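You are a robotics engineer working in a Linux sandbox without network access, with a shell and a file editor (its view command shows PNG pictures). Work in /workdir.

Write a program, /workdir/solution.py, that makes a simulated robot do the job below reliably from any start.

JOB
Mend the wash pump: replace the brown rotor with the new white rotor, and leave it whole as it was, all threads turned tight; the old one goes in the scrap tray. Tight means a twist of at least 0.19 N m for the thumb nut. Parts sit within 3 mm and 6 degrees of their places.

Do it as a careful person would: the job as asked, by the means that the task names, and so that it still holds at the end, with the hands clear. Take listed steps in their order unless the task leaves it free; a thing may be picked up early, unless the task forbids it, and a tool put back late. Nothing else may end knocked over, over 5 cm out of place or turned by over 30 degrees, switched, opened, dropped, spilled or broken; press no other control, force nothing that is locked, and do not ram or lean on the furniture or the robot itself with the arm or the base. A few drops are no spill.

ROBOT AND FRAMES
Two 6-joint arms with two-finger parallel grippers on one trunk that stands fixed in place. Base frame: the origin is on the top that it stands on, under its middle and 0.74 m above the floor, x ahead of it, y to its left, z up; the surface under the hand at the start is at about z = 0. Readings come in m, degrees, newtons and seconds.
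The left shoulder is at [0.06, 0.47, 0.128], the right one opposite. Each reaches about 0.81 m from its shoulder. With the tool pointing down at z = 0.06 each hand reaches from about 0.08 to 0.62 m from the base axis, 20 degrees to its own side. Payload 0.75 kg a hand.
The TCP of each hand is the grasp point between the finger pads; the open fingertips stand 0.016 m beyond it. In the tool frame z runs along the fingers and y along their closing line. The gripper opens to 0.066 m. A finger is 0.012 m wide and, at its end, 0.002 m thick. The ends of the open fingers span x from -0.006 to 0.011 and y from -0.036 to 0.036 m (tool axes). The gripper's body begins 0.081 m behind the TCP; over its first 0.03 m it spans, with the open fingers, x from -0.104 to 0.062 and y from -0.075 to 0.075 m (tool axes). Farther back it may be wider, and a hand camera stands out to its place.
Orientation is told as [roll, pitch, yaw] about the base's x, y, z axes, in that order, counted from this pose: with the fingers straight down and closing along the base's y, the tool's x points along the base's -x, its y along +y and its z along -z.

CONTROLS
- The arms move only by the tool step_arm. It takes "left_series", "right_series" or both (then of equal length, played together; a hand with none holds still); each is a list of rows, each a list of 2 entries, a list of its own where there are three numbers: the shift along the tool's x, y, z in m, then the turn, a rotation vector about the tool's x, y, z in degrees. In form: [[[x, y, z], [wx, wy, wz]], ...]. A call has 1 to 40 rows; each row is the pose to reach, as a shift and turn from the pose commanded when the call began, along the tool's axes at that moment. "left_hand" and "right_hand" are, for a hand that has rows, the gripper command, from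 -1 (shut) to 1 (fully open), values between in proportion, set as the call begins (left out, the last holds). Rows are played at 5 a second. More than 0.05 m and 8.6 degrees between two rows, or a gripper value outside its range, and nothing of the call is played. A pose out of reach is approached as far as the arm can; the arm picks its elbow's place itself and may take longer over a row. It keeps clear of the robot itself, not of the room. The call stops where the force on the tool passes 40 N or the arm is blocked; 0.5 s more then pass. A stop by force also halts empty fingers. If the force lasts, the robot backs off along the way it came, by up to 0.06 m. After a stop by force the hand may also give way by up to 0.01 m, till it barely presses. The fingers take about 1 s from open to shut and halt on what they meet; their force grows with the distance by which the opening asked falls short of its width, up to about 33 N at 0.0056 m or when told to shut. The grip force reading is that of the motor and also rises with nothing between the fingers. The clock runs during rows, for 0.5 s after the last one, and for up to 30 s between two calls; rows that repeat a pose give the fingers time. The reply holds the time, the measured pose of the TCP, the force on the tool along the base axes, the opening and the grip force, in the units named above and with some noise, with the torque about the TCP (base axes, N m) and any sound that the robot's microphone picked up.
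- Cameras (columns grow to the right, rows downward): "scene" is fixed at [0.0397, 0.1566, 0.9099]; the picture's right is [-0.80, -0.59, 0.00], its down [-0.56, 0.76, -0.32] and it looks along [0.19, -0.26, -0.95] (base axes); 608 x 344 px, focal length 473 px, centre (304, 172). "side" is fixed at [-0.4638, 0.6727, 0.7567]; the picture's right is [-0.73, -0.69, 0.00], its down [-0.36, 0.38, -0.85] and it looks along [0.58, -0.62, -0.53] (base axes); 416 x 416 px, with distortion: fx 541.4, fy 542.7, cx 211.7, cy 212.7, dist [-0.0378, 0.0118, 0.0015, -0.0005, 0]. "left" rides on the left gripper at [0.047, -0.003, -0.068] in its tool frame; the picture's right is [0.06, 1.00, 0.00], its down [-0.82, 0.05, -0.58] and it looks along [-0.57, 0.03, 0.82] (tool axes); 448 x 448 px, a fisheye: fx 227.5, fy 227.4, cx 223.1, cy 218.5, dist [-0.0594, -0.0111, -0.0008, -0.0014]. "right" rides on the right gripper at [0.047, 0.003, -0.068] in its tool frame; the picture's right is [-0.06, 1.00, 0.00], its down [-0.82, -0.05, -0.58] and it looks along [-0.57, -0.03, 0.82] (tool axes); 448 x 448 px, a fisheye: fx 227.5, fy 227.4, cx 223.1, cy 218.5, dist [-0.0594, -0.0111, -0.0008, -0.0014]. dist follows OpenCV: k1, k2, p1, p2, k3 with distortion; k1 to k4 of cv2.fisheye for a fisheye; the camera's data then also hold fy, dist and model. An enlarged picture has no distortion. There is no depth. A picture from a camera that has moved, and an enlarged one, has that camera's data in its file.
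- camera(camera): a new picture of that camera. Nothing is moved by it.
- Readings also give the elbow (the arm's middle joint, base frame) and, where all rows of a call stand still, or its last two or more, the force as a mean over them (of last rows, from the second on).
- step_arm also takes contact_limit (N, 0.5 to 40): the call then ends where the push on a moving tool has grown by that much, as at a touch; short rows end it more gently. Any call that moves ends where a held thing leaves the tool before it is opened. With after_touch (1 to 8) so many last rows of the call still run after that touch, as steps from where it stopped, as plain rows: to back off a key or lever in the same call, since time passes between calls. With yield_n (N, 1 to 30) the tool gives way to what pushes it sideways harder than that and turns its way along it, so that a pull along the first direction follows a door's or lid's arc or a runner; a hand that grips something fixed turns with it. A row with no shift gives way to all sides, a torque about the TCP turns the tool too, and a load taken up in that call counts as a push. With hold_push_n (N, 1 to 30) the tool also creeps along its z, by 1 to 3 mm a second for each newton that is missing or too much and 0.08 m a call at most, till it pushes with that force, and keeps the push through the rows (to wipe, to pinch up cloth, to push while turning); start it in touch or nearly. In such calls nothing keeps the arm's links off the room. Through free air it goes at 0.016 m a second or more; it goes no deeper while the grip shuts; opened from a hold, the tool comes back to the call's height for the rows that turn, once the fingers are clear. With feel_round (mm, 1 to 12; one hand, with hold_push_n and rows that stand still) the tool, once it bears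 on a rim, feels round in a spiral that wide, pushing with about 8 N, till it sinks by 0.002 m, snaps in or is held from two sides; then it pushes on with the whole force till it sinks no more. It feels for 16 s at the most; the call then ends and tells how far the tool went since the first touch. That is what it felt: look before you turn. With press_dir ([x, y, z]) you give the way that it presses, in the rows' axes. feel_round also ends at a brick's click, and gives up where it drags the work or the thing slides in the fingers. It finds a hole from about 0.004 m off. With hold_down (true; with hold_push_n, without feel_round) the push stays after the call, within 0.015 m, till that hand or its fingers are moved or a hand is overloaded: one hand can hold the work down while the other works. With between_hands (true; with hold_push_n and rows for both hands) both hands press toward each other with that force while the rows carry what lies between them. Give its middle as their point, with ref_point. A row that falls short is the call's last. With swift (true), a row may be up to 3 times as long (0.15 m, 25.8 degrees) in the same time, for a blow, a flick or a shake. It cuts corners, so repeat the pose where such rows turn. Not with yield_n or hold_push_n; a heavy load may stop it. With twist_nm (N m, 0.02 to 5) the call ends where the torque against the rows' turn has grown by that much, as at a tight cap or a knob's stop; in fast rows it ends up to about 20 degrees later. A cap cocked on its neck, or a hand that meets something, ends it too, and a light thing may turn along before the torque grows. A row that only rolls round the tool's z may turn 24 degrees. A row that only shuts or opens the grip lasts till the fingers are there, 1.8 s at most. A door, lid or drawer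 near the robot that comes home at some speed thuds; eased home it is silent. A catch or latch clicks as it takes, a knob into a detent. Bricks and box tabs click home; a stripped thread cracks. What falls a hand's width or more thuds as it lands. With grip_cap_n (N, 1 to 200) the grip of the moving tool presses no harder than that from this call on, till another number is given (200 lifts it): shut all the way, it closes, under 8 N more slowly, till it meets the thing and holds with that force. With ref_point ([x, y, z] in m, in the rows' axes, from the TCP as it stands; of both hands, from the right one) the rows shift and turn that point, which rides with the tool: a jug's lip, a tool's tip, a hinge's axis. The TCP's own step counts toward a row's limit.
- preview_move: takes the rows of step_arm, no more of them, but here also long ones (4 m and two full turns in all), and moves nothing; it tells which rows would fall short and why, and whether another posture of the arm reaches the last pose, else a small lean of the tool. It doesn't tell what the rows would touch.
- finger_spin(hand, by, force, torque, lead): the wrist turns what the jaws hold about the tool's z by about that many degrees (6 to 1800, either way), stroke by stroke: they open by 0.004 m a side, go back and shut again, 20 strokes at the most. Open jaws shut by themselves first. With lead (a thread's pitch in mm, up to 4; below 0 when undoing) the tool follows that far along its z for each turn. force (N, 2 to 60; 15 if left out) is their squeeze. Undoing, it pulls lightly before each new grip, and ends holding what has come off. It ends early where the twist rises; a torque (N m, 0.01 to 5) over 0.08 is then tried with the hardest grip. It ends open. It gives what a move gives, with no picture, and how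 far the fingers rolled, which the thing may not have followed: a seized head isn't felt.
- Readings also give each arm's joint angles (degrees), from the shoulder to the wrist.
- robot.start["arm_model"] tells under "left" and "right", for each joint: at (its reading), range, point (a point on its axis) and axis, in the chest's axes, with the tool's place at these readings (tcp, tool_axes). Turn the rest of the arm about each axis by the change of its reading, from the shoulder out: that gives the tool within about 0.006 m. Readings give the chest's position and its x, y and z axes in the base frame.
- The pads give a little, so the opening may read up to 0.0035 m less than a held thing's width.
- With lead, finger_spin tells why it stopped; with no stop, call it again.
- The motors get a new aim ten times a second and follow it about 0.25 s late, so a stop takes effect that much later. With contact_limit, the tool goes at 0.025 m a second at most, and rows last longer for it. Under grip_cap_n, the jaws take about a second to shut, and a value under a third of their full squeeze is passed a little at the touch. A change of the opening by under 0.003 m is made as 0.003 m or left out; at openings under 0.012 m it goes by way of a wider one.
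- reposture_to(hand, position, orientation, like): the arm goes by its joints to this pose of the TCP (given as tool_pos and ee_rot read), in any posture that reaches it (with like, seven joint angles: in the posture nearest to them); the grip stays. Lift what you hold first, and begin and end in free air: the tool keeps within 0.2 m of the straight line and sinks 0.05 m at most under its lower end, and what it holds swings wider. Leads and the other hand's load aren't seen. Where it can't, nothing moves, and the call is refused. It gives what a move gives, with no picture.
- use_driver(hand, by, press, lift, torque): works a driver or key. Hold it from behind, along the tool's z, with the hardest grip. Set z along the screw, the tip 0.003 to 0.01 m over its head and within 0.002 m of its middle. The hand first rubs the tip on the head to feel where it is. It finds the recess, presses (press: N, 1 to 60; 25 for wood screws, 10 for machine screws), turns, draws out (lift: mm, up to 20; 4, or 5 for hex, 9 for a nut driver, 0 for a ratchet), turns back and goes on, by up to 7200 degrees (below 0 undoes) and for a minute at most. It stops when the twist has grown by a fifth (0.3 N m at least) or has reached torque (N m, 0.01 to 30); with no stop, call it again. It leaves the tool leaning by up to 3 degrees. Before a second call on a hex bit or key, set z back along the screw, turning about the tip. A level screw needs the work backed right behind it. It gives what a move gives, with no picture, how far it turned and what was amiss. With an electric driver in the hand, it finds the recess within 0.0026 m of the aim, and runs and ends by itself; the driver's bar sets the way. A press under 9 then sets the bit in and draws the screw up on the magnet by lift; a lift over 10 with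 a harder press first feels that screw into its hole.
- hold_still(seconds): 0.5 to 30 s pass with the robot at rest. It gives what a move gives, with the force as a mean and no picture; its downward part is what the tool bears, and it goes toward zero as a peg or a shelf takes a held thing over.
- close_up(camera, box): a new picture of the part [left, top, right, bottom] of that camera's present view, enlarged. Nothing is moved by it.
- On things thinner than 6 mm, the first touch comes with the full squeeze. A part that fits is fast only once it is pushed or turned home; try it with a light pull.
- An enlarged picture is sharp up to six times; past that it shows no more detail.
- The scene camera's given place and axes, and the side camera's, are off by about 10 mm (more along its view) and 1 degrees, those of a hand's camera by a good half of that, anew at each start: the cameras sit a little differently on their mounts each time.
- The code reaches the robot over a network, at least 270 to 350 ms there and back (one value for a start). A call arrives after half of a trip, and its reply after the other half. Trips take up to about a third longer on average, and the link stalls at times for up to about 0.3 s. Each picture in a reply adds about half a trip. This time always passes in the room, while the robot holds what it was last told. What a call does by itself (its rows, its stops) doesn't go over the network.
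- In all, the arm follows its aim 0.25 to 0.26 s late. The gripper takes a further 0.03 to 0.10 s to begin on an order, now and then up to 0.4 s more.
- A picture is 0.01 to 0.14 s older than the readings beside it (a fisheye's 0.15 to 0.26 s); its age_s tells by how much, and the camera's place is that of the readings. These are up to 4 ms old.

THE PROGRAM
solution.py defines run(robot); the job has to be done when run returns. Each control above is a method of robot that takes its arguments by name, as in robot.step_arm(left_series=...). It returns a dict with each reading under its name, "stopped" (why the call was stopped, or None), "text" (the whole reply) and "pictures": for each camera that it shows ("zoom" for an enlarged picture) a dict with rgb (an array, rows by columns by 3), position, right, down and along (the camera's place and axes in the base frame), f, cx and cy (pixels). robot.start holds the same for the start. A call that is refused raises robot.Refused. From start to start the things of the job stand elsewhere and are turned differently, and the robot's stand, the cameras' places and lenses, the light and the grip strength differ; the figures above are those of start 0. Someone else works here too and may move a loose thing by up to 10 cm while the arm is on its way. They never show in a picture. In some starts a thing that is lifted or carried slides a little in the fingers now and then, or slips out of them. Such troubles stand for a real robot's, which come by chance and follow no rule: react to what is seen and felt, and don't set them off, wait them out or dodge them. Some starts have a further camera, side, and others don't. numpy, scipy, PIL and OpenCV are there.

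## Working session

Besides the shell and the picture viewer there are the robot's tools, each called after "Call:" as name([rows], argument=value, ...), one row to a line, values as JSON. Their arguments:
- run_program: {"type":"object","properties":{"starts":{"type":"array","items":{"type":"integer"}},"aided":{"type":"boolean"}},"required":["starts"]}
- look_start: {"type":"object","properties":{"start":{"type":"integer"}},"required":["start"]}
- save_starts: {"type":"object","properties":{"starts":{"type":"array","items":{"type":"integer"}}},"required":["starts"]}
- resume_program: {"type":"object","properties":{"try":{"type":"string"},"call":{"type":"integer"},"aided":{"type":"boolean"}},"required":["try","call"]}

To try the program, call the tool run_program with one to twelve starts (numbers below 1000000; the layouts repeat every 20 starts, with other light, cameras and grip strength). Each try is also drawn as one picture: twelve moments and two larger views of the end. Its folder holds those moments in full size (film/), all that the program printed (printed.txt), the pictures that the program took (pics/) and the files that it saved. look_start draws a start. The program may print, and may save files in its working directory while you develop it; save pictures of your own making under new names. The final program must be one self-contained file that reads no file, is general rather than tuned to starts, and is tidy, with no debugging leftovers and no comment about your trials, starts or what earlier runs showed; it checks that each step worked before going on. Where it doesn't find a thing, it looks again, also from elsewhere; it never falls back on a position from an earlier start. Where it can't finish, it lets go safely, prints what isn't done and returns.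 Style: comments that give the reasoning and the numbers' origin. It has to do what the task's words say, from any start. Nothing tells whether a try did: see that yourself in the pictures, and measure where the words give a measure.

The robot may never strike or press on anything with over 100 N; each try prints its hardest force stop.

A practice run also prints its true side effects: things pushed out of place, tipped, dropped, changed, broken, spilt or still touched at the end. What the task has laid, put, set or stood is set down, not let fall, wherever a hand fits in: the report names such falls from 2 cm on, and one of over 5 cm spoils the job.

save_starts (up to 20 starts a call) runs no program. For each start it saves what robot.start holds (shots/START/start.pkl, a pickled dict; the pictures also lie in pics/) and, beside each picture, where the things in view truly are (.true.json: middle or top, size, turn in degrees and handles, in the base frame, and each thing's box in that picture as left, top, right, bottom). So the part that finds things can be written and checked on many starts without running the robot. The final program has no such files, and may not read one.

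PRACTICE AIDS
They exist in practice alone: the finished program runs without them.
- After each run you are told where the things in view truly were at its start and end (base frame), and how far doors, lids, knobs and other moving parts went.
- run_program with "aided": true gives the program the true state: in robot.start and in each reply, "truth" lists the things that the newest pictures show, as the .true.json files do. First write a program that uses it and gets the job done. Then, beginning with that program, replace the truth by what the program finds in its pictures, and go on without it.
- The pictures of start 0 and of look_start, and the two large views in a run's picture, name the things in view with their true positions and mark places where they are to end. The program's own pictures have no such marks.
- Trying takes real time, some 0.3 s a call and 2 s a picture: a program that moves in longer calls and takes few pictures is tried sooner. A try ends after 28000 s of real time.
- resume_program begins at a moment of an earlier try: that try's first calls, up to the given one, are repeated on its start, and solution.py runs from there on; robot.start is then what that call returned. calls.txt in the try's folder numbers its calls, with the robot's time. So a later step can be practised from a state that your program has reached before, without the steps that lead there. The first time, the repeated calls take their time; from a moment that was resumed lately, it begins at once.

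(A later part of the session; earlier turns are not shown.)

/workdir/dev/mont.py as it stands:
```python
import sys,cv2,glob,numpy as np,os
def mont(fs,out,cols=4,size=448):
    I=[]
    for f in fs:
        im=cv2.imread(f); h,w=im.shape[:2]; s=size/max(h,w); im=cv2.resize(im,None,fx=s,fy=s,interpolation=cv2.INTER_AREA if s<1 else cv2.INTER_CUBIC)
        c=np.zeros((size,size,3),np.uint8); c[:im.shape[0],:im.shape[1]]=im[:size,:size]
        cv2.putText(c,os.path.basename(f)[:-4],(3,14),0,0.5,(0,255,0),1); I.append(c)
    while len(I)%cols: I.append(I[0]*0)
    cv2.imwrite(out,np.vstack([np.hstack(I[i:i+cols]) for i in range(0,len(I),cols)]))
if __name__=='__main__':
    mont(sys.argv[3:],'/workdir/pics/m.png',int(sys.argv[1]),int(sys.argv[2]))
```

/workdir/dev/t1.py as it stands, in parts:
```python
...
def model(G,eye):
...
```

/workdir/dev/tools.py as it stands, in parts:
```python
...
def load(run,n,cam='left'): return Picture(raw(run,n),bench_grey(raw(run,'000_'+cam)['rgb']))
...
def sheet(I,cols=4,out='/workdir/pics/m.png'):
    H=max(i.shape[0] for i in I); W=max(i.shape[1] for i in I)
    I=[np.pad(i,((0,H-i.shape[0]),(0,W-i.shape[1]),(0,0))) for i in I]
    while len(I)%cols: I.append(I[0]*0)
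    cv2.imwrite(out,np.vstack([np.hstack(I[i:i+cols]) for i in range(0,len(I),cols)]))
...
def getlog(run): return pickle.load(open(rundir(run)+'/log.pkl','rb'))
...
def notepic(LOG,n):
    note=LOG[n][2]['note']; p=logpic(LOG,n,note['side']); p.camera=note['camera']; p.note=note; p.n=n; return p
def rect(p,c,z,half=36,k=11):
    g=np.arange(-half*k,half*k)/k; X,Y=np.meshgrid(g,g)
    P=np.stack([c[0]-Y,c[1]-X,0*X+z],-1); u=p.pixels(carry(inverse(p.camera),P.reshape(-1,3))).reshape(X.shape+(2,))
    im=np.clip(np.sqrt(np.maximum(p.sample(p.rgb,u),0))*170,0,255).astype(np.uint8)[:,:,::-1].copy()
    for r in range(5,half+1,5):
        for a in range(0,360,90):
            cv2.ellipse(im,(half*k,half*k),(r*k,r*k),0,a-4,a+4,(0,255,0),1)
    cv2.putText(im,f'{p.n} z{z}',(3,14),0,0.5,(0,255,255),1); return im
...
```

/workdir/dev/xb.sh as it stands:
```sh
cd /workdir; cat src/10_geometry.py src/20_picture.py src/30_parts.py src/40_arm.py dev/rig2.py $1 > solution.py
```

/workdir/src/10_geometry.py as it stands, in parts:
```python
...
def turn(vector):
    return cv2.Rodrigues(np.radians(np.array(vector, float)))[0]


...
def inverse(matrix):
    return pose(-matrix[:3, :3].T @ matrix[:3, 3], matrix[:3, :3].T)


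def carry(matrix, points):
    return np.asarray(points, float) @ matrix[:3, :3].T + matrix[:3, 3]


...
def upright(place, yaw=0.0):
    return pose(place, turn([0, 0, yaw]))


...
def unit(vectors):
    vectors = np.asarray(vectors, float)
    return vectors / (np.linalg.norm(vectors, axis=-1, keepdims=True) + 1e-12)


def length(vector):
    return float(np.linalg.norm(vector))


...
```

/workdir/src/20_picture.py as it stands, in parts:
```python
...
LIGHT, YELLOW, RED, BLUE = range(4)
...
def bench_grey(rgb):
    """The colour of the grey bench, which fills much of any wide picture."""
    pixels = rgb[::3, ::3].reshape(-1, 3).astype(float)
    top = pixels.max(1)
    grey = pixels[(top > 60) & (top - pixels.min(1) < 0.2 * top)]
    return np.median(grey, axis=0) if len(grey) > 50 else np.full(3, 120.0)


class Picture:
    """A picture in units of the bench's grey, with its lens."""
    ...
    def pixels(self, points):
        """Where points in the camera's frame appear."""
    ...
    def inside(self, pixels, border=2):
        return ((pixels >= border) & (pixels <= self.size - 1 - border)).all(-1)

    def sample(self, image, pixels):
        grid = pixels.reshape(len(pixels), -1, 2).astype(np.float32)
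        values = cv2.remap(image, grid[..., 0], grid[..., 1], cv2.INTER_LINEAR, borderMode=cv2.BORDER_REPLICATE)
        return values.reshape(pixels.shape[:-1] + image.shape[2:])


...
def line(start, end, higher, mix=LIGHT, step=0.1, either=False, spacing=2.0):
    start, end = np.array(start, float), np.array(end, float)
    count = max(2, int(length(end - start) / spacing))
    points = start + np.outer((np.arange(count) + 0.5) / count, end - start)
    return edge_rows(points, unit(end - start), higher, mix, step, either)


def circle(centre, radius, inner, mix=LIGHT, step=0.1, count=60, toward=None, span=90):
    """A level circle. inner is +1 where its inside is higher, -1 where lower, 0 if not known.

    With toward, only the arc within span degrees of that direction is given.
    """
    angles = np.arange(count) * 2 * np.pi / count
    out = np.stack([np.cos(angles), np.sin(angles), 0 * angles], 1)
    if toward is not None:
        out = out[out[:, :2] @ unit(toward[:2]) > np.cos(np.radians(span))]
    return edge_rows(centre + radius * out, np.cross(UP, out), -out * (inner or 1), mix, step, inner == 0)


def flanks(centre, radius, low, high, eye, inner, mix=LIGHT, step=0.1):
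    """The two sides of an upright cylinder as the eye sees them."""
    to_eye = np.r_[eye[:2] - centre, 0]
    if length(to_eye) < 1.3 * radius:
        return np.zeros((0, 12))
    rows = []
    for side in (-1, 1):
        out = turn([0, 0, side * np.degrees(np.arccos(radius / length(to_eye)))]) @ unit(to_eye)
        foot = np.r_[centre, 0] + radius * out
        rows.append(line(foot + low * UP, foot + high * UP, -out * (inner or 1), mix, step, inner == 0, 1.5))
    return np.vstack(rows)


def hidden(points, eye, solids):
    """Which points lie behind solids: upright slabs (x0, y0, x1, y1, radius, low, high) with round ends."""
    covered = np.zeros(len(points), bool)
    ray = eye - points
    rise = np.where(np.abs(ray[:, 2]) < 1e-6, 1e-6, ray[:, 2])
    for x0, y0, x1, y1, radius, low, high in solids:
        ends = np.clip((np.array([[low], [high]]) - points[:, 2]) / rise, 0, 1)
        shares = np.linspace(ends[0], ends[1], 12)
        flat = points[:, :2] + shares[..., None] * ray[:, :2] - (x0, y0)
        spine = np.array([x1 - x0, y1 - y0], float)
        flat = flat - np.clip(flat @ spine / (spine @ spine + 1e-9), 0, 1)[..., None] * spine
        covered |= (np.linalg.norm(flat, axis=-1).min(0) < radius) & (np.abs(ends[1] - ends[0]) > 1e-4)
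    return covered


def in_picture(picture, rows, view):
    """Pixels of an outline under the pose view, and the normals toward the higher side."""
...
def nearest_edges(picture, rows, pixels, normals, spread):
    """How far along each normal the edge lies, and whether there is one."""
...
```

View /workdir/pics/m.png

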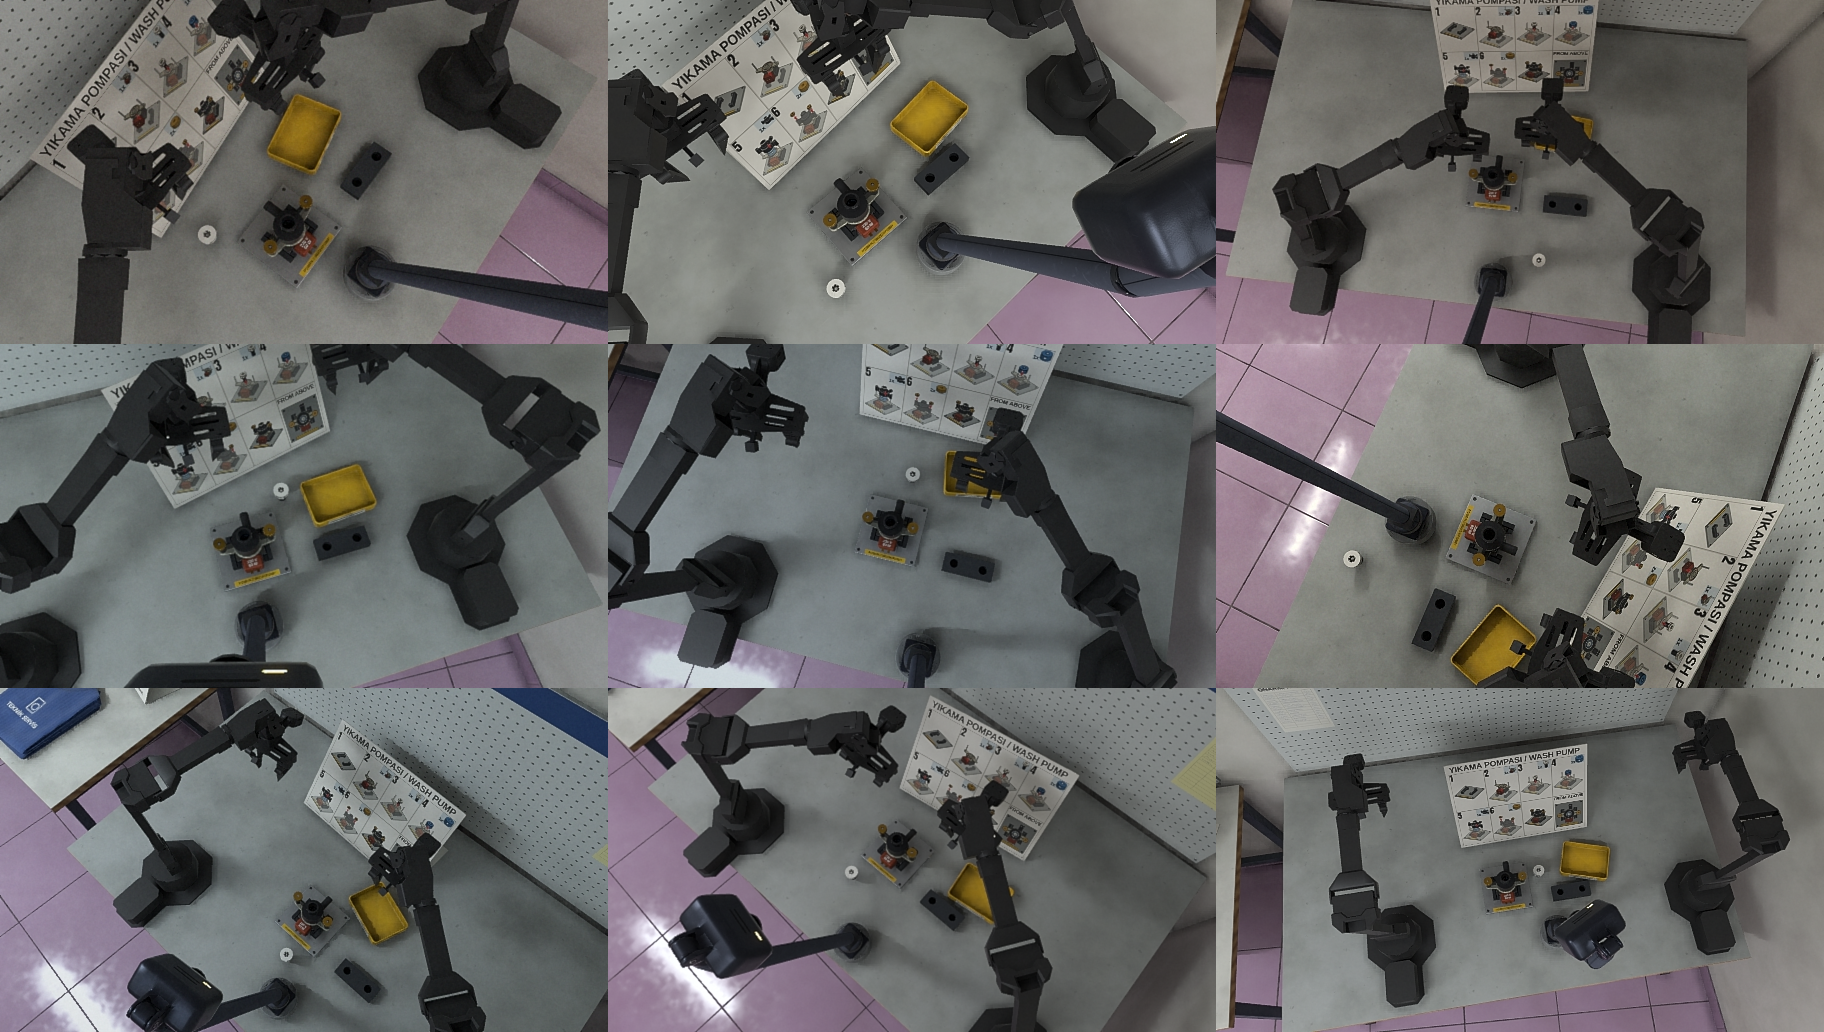

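```bash
cd /workdir; python - <<'E'
import pickle,numpy as np
for s in range(20):
    st=pickle.load(open(f'/workdir/shots/{s}/start.pkl','rb'))
    print(s,*[(np.array(st[a+'_tool_pos'])*1000).round().astype(int).tolist()+np.round(st[a+'_ee_rot']).astype(int).tolist()+[round(st[a+'_joint angles'][3])] for a in('left','right')],(np.array(st['chest position'])*1000).round())
print(st.keys())
print(np.array(st['arm_model']['left']['point']).round(3), st['arm_model']['left']['tcp'])
print({k:v for k,v in st['pictures']['scene'].items() if k!='rgb'})
E
```

```text
0 [318, 152, 231, 1, 1, 0, 76] [268, -106, 283, -1, 1, 0, 60] [ -0.   0. 128.]
1 [327, 134, 231, 1, 1, 0, 70] [330, -122, 231, -1, 1, 0, 66] [  0.   0. 128.]
2 [349, 229, 232, 1, 1, 0, 84] [284, -43, 254, -1, 1, 0, 41] [ -0.  -0. 128.]
3 [388, 382, 258, 0, 1, 0, 88] [347, -56, 229, -1, 1, 0, 36] [ -0.  -0. 128.]
4 [284, 213, 300, 1, 1, 0, 78] [340, -93, 230, -1, 1, 0, 55] [  0.  -0. 128.]
5 [325, 264, 290, 1, 1, 0, 81] [284, -45, 264, -1, 1, 0, 38] [  0.   0. 128.]
6 [319, 153, 231, 1, 1, 0, 76] [314, -161, 231, -1, 1, 0, 78] [  0.  -0. 128.]
7 [273, 96, 279, 1, 1, 0, 57] [336, -105, 230, -1, 1, 0, 60] [ -0.   0. 128.]
8 [347, 308, 232, 0, 1, 0, 95] [348, -45, 228, -1, 1, 1, 28] [  0.   0. 128.]
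9 [287, 27, 250, 1, 1, 0, 31] [372, -304, 232, -1, 1, 0, 90] [ -0.  -0. 128.]
10 [315, 162, 254, 1, 1, 0, 73] [337, -100, 229, -1, 1, 0, 58] [ -0.  -0. 128.]
11 [335, 350, 310, 0, 1, 0, 84] [350, -37, 230, -1, 1, 0, 15] [  0.  -0. 128.]
12 [334, 113, 230, 1, 1, 0, 63] [321, -146, 231, -1, 1, 0, 74] [  0.  -0. 128.]
13 [298, 193, 299, 1, 1, 0, 72] [341, -84, 229, -1, 1, 0, 52] [  0.   0. 128.]
14 [285, 211, 299, 1, 1, 0, 77] [350, -38, 227, -1, 1, 0, 19] [ -0.  -0. 128.]
15 [286, 210, 316, 1, 1, 0, 73] [343, -73, 229, -1, 1, 0, 46] [ -0.  -0. 128.]
16 [333, 114, 230, 1, 1, 0, 64] [333, -114, 230, -1, 1, 0, 64] [  0.  -0. 128.]
17 [290, 203, 275, 1, 1, 0, 81] [340, -88, 230, -1, 1, 0, 53] [  0.   0. 128.]
18 [354, 469, 276, 0, 1, 0, 93] [395, -470, 202, 0, 1, 0, 99] [ -0.  -0. 128.]
19 [364, 301, 258, 0, 1, 0, 86] [346, -62, 229, -1, 1, 0, 41] [ -0.   0. 128.]
dict_keys(['stopped', 'text', 'clock', 'left_tool_pos', 'left_ee_rot', 'left_contact_force', 'left_torque', 'left_width', 'left_grip_force', 'left_joint angles', 'left_elbow', 'right_tool_pos', 'right_ee_rot', 'right_contact_force', 'right_torque', 'right_width', 'right_grip_force', 'right_joint angles', 'right_elbow', 'chest position', 'chest axes', 'pictures', 'arm_model'])
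[[ 0.06   0.47  -0.048]
 [ 0.06   0.47   0.   ]
 [ 0.06   0.47   0.   ]
 [ 0.106  0.445  0.301]
 [ 0.28   0.348  0.32 ]
 [ 0.367  0.3    0.329]
 [ 0.365  0.301  0.224]] [0.3634, 0.3016, 0.1295]
{'position': array([0.2887, 0.1838, 0.9724]), 'right': array([-0.9574,  0.2888,  0.    ]), 'down': array([ 0.2803,  0.9293, -0.2406]), 'along': array([-0.0695, -0.2304, -0.9706]), 'f': 472.6, 'cx': 304.0, 'cy': 172.0, 'age_s': 0.063}
```

```bash
cd /workdir; cat > dev/m4.py <<'E'
exec(open('/workdir/dev/tools.py').read())
LOG=getlog('/workdir/runs/012_start12'); c=(219.6,29.7)
def unroll(p,c,r,z0,z1,az0,k=8):
    A,Z=np.meshgrid(np.radians(az0+np.arange(-80*k//2,80*k//2)/(k/2)),np.arange(z1*k*2,z0*k*2,-1)/(2*k))
    P=np.stack([c[0]+r*np.cos(A),c[1]+r*np.sin(A),Z],-1); u=p.pixels(carry(inverse(p.camera),P.reshape(-1,3))).reshape(A.shape+(2,))
    im=np.clip(np.sqrt(np.maximum(p.sample(p.rgb,u),0))*170,0,255).astype(np.uint8)[:,:,::-1].copy()
    for a in range(0,160,10): cv2.line(im,(a*k//2,0),(a*k//2,12),(0,255,0),1)
    for z in range(0,z1-z0,5): cv2.line(im,(0,z*2*k),(12,z*2*k),(0,255,0),1)
    return im
sheet([rect(notepic(LOG,378),c,58,66,6),rect(notepic(LOG,381),c,42,66,6),unroll(notepic(LOG,237),c,23,58,83,90),unroll(notepic(LOG,240),c,23,58,83,180)],2)
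E
python dev/m4.py
```

```text
(no output)
```

View /workdir/pics/m.png

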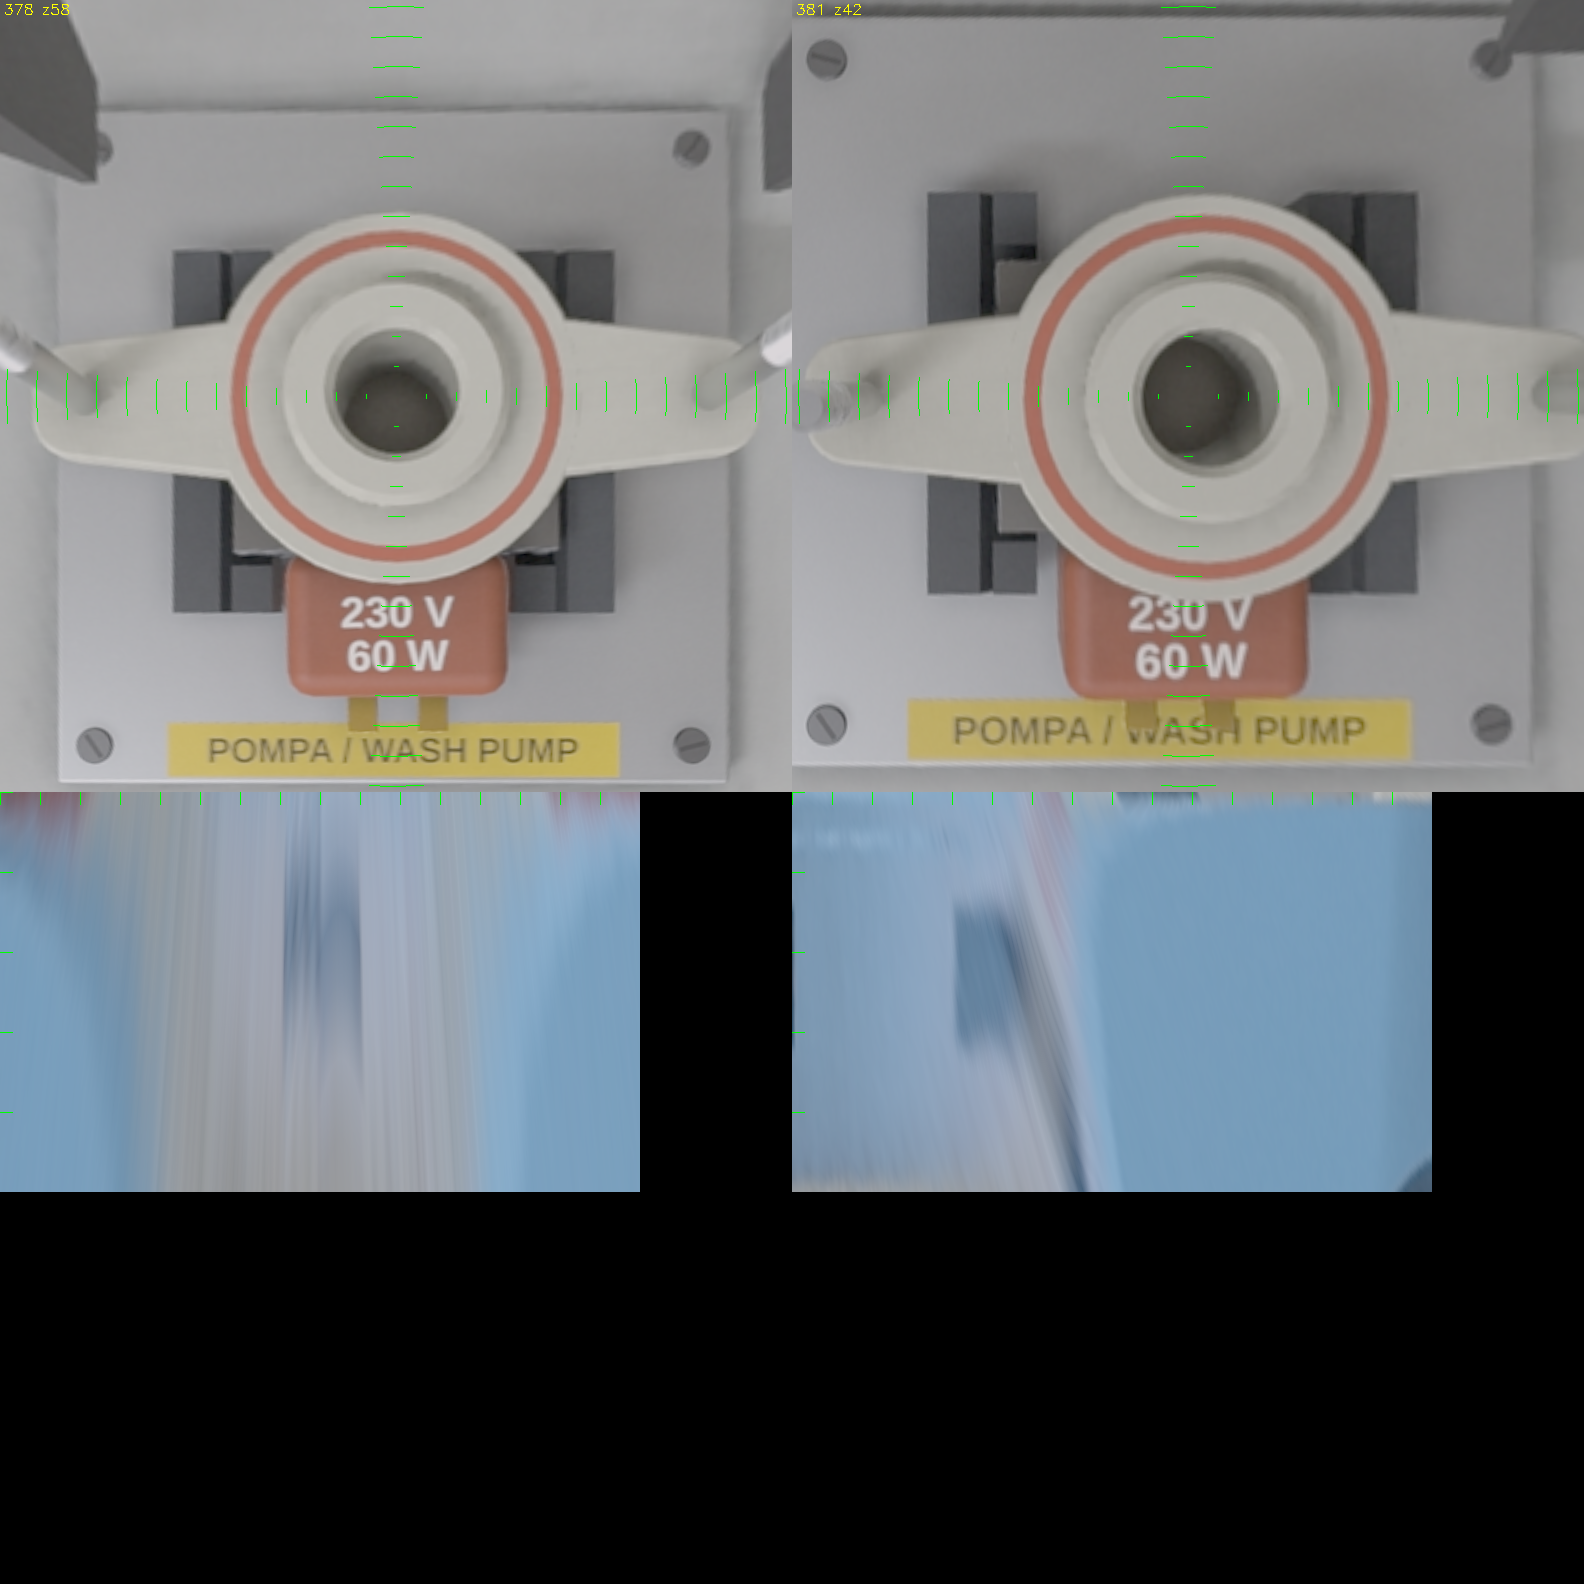

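```bash
cd /workdir; python - <<'E'
s=open('src/20_picture.py').read()
a=s.index('def flanks('); b=s.index('def hidden(')
s=s[:a]+'''def flanks(start, end, radius, eye, inner, mix=LIGHT, step=0.1):
    """The two sides of a rod as the eye sees them."""
    start, end = np.array(start, float), np.array(end, float)
    axis = unit(end - start)
    to_eye = eye - start - axis * (axis @ (eye - start))
    rows = [np.zeros((0, 12))]
    for side in (-1, 1) if length(to_eye) > 1.3 * radius else ():
        out = turn(axis * side * np.degrees(np.arccos(radius / length(to_eye)))) @ unit(to_eye)
        rows.append(line(start + radius * out, end + radius * out, -out * (inner or 1), mix, step, inner == 0, 1.5))
    return np.vstack(rows)


def drum(radius, low, high, eye, inner, mix=LIGHT, step=0.1, y=0.0):
    """The silhouette of an upright cylinder: the far rim of a face that shows, else its near rim."""
    to_eye = eye - (0, y, 0)
    wall = np.degrees(np.arccos(min(1.0, radius / (length(to_eye[:2]) + 1e-6))))
    rows = [flanks((0, y, low), (0, y, high), radius, eye, inner, mix, step)]
    for z, shows in ((low, eye[2] < low), (high, eye[2] > high)):
        rows.append(circle((0, y, z), radius, inner, mix, step, int(20 + 2.5 * radius),
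                           -to_eye if shows else to_eye, 180 - wall if shows else wall))
    return np.vstack(rows)


'''+s[b:]
s=s.replace("out = out[out[:, :2] @ unit(toward[:2]) > np.cos(np.radians(span))]","out = out[out[:, :2] @ unit(toward[:2]) >= np.cos(np.radians(span))]")
open('src/20_picture.py','w').write(s)
E
cat > dev/m5.py <<'E'
exec(open('/workdir/dev/tools.py').read())
def fitmodel(pics,poses,model,x0,tag):
    x=np.array(x0,float)
    for spread in (5,3,2,1.5):
        obs=[]
        for p,P in zip(pics,poses):
            v=inverse(p.camera)@P; eye=inverse(v)[:3,3]; rows,keep=model(x,eye)
            if keep.sum()<3: continue
            u,nn=in_picture(p,rows,v); keep=keep&p.inside(u,4)
            if keep.sum()<3: continue
            g,f=nearest_edges(p,rows,u,nn,spread); keep&=f
            obs.append((p,v,eye,keep,(u+g[:,None]*nn)[keep],nn[keep]))
        def res(y): return np.concatenate([((p.pixels(carry(v,model(y,eye)[0][k][:,:3]))-t)*nn).sum(1) for p,v,eye,k,t,nn in obs])
        s=least_squares(res,x,loss='cauchy',f_scale=0.7); x=s.x
    print(tag,x,len(s.fun),np.median(np.abs(s.fun)).round(2))
LOG=getlog('/workdir/runs/012_start12'); M=[notepic(LOG,n) for n in [355,358,361,364,367,371,375,378,381,384,387,391]]
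P=upright((219.6,29.7,0),0.5); S=[(0,0,0,0,32,50,58)]
def red(x,eye):
    rows=[];keep=[]
    for s in(-1,1):
        r=line((-46,s*x[0]+x[2],x[1]),(-26,s*x[0]+x[2],x[1]),(0,-s,0),RED,0.1,spacing=1); rows.append(r); keep.append(~hidden(r[:,:3],eye,S)&(s*eye[1]<17))
    return np.vstack(rows),np.concatenate(keep)
fitmodel(M,[P]*12,red,[20.3,39,0],'red sides')
def arms(x,eye):
    rows=[];keep=[]
    for s in(-1,1):
      for e in(-1,1):
        r=line((e*x[0],s*31,x[2]),(e*x[1],s*52,x[2]),(-e,0,0),LIGHT,0.04,True,spacing=1); r[:,0]+=x[3]*r[:,1]/57.3; rows.append(r); keep.append(np.ones(len(r),bool)&(e*eye[0]<10))
    return np.vstack(rows),np.concatenate(keep)
fitmodel(M,[P]*12,arms,[13,9.8,57.5,0],'arms')
def studs(x,eye):
    rows=[];keep=[]
    for s in(-1,1):
        r=flanks((x[1]+s*x[2],s*x[3],60),(x[1]+s*x[2],s*x[3],100),x[0],eye,0,LIGHT,0.04); rows.append(r); keep.append(np.ones(len(r),bool))
    return np.vstack(rows),np.concatenate(keep)
fitmodel(M[6:],[P]*6,studs,[3,0,0,52],'studs')
H=[notepic(LOG,n) for n in [215,217,219,221,223,226]]; P=upright((270.95,288.99,0),0.46)
def outlet(x,eye):
    r=flanks((30,x[0],x[1]),(52,x[0],x[1]),x[2],eye,-1); return r,~hidden(r[:,:3],eye,[(0,0,0,0,29.5,0,32),(0,0,0,0,15.5,32,56)])
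fitmodel(H,[P]*6,outlet,[-8.8,15,9.3],'outlet')
E
python dev/m5.py; ls runs/005_start4/*.pkl; python dev/mont.py 3 520 runs/005_start4/pics/{064,071,077}_zoom.png
```

```text
red sides [20.71 38.63  0.1 ] 252 0.21
arms [12.6  10.03 56.94  0.08] 616 0.26
studs [ 2.83  0.09  0.03 51.97] 573 0.28
outlet [-8.71 16.55  8.86] 142 0.22
runs/005_start4/log.pkl
```

```bash
cd /workdir; cat > dev/c1.py <<'E'
exec(open('/workdir/dev/tools.py').read())
def st(tag,p,cam,P):
    u=p.pixels(carry(inverse(cam),P)); v=np.median(p.sample(p.rgb,u[None]).reshape(-1,3),0); l=v.mean()
    return f'{tag} L{l:.2f} w{(v[0]-v[2])/l:.2f} r{(v[0]-v[1])/l:.2f}'
def ring(c,r,z): return circle(np.array([c[0],c[1],z]),r,1,count=12)[:,:3]
for run,D in (('012_start12',dict(whole=15,nut=88,hoff=217,roff=275,rotoff=341,wide=378)),('012_start6',dict(whole=15,nut=91,hoff=231,roff=292,rotoff=356,wide=393))):
    LOG=getlog('/workdir/runs/'+run); G={k:notepic(LOG,n) for k,n in D.items()}; f=lambda t,k,P:print(st(t,G[k],G[k].camera,P),end=' | ')
    f('nut','whole',ring((220,82),8,104)); f('nutb','nut',ring((150,179),8,14)); f('bench','nut',ring((150,179),23,0)); f('hous','hoff',ring((271,289),24,32)); f('ring','roff',ring((260,169),16,25)); f('brown','rotoff',ring((150,298),12,46))
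    f('flange','wide',ring((220,30),14,63)); f('seal','wide',ring((220,30),26.3,58)); f('red','wide',ring((177,45),2,42)); f('label','wide',ring((153,-17),2,8)); f('plate','wide',ring((170,85),2,8)); print()
# white rotor and tray by the true boxes in the start pictures
for s in range(20):
    S=pickle.load(open(f'/workdir/shots/{s}/start.pkl','rb')); out=[]
    for cam in ('scene','left','right'):
        p=Picture(S['pictures'][cam],bench_grey(S['pictures'][cam]['rgb'])); T=json.load(open(glob.glob(f'/workdir/shots/{s}/pics/*{cam}.true.json')[0]))['things']
        out.append(f'{cam} g{bench_grey(S["pictures"][cam]["rgb"]).round()}')
        for x in T:
            if cam=='scene' and 'box' in x and x['name'] in('white rotor','scrap tray'):
                a,b,c,d=x['box']; v=p.rgb[b:d,a:c].reshape(-1,3); l=v.mean(1); k=l if x['name'][0]=='w' else v[:,0]-v[:,2]
                v=v[np.argsort(k)[int(len(k)*0.85)]]; l=v.mean(); out.append(f'{x["name"][:5]} L{l:.2f} w{(v[0]-v[2])/l:.2f} r{(v[0]-v[1])/l:.2f}')
    print(s,' | '.join(out))
E
python dev/c1.py
```

```text
nut L0.61 w1.16 r0.39 | nutb L0.44 w1.21 r0.39 | bench L1.08 w-0.01 r-0.01 | hous L0.28 w-0.04 r-0.00 | ring L0.83 w-0.83 r-0.42 | brown L0.76 w0.62 r0.27 | flange L1.14 w0.09 r0.02 | seal L0.61 w1.10 r0.92 | red L0.54 w1.02 r0.84 | label L0.92 w1.12 r0.25 | plate L1.15 w-0.04 r-0.00 | 
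nut L0.61 w1.20 r0.40 | nutb L0.39 w1.25 r0.38 | bench L1.04 w-0.01 r-0.01 | hous L0.30 w-0.05 r-0.00 | ring L0.87 w-0.85 r-0.42 | brown L0.71 w0.62 r0.27 | flange L1.11 w0.08 r0.02 | seal L0.59 w1.19 r1.00 | red L0.52 w1.04 r0.84 | label L0.89 w1.15 r0.26 | plate L1.08 w-0.05 r-0.00 | 
0 scene g[117. 114. 111.] | white L1.41 w0.02 r-0.01 | scrap L0.76 w1.25 r0.35 | left g[147. 145. 140.] | right g[129. 123. 109.]
1 scene g[112. 108. 105.] | white L1.55 w0.02 r0.01 | scrap L0.76 w1.29 r0.37 | left g[127. 132. 136.] | right g[104. 115. 123.]
2 scene g[134. 133. 130.] | white L1.57 w0.01 r-0.01 | scrap L0.76 w1.25 r0.33 | left g[130. 132. 128.] | right g[122. 124. 121.]
3 scene g[123. 129. 133.] | white L1.37 w0.04 r0.01 | scrap L0.68 w1.23 r0.32 | left g[159. 167. 166.] | right g[127. 136. 136.]
4 scene g[115. 112. 105.] | white L1.51 w0.02 r0.02 | scrap L0.83 w1.22 r0.35 | left g[109. 107.  99.] | right g[128. 121. 113.]
5 scene g[122. 117. 113.] | white L1.37 w0.00 r-0.01 | scrap L0.67 w1.25 r0.33 | left g[133. 132. 126.] | right g[150. 142. 133.]
6 scene g[125. 128. 121.] | white L1.50 w0.02 r0.01 | scrap L0.80 w1.24 r0.37 | left g[133. 134. 128.] | right g[120. 121. 114.]
7 scene g[107. 103.  98.] | white L1.57 w0.01 r-0.01 | scrap L0.14 w1.84 r0.68 | left g[142. 147. 142.] | right g[115. 114. 109.]
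8 scene g[114. 110. 102.] | white L1.55 w0.01 r0.01 | scrap L0.87 w1.18 r0.31 | left g[127. 128. 119.] | right g[122. 120. 109.]
9 scene g[111. 117. 118.] | white L1.48 w0.03 r0.01 | scrap L0.80 w1.25 r0.34 | left g[123. 128. 126.] | right g[128. 126. 120.]
10 scene g[113. 111. 109.] | white L1.53 w-0.00 r-0.02 | scrap L0.63 w1.47 r0.37 | left g[162. 160. 152.] | right g[129. 126. 119.]
11 scene g[106. 113. 115.] | white L1.38 w0.04 r0.02 | scrap L0.32 w1.78 r0.55 | left g[166. 169. 168.] | right g[185. 193. 192.]
12 scene g[134. 135. 138.] | white L1.33 w0.03 r-0.02 | scrap L0.75 w1.12 r0.23 | left g[154. 160. 156.] | right g[138. 148. 146.]
13 scene g[116. 115. 118.] | white L1.52 w0.02 r-0.02 | scrap L0.57 w1.25 r0.34 | left g[131. 128. 121.] | right g[116. 118. 113.]
14 scene g[105. 101.  99.] | white L1.50 w0.01 r-0.03 | scrap L0.68 w1.34 r0.35 | left g[143. 140. 131.] | right g[128. 131. 125.]
15 scene g[112. 116. 121.] | white L1.59 w0.02 r-0.01 | scrap L0.84 w0.88 r0.21 | left g[117. 125. 124.] | right g[114. 124. 121.]
16 scene g[134. 132. 128.] | white L1.49 w0.02 r-0.01 | scrap L0.71 w1.18 r0.32 | left g[151. 157. 156.] | right g[154. 154. 151.]
17 scene g[120. 117. 118.] | white L1.47 w0.03 r0.00 | scrap L0.80 w1.16 r0.32 | left g[116. 119. 120.] | right g[128. 122. 118.]
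18 scene g[123. 120. 122.] | white L1.27 w0.02 r-0.02 | scrap L0.81 w1.17 r0.28 | left g[115. 117. 113.] | right g[130. 130. 122.]
19 scene g[115. 110. 110.] | white L1.50 w0.02 r-0.02 | scrap L0.68 w1.22 r0.32 | left g[124. 123. 118.] | right g[114. 116. 112.]
```

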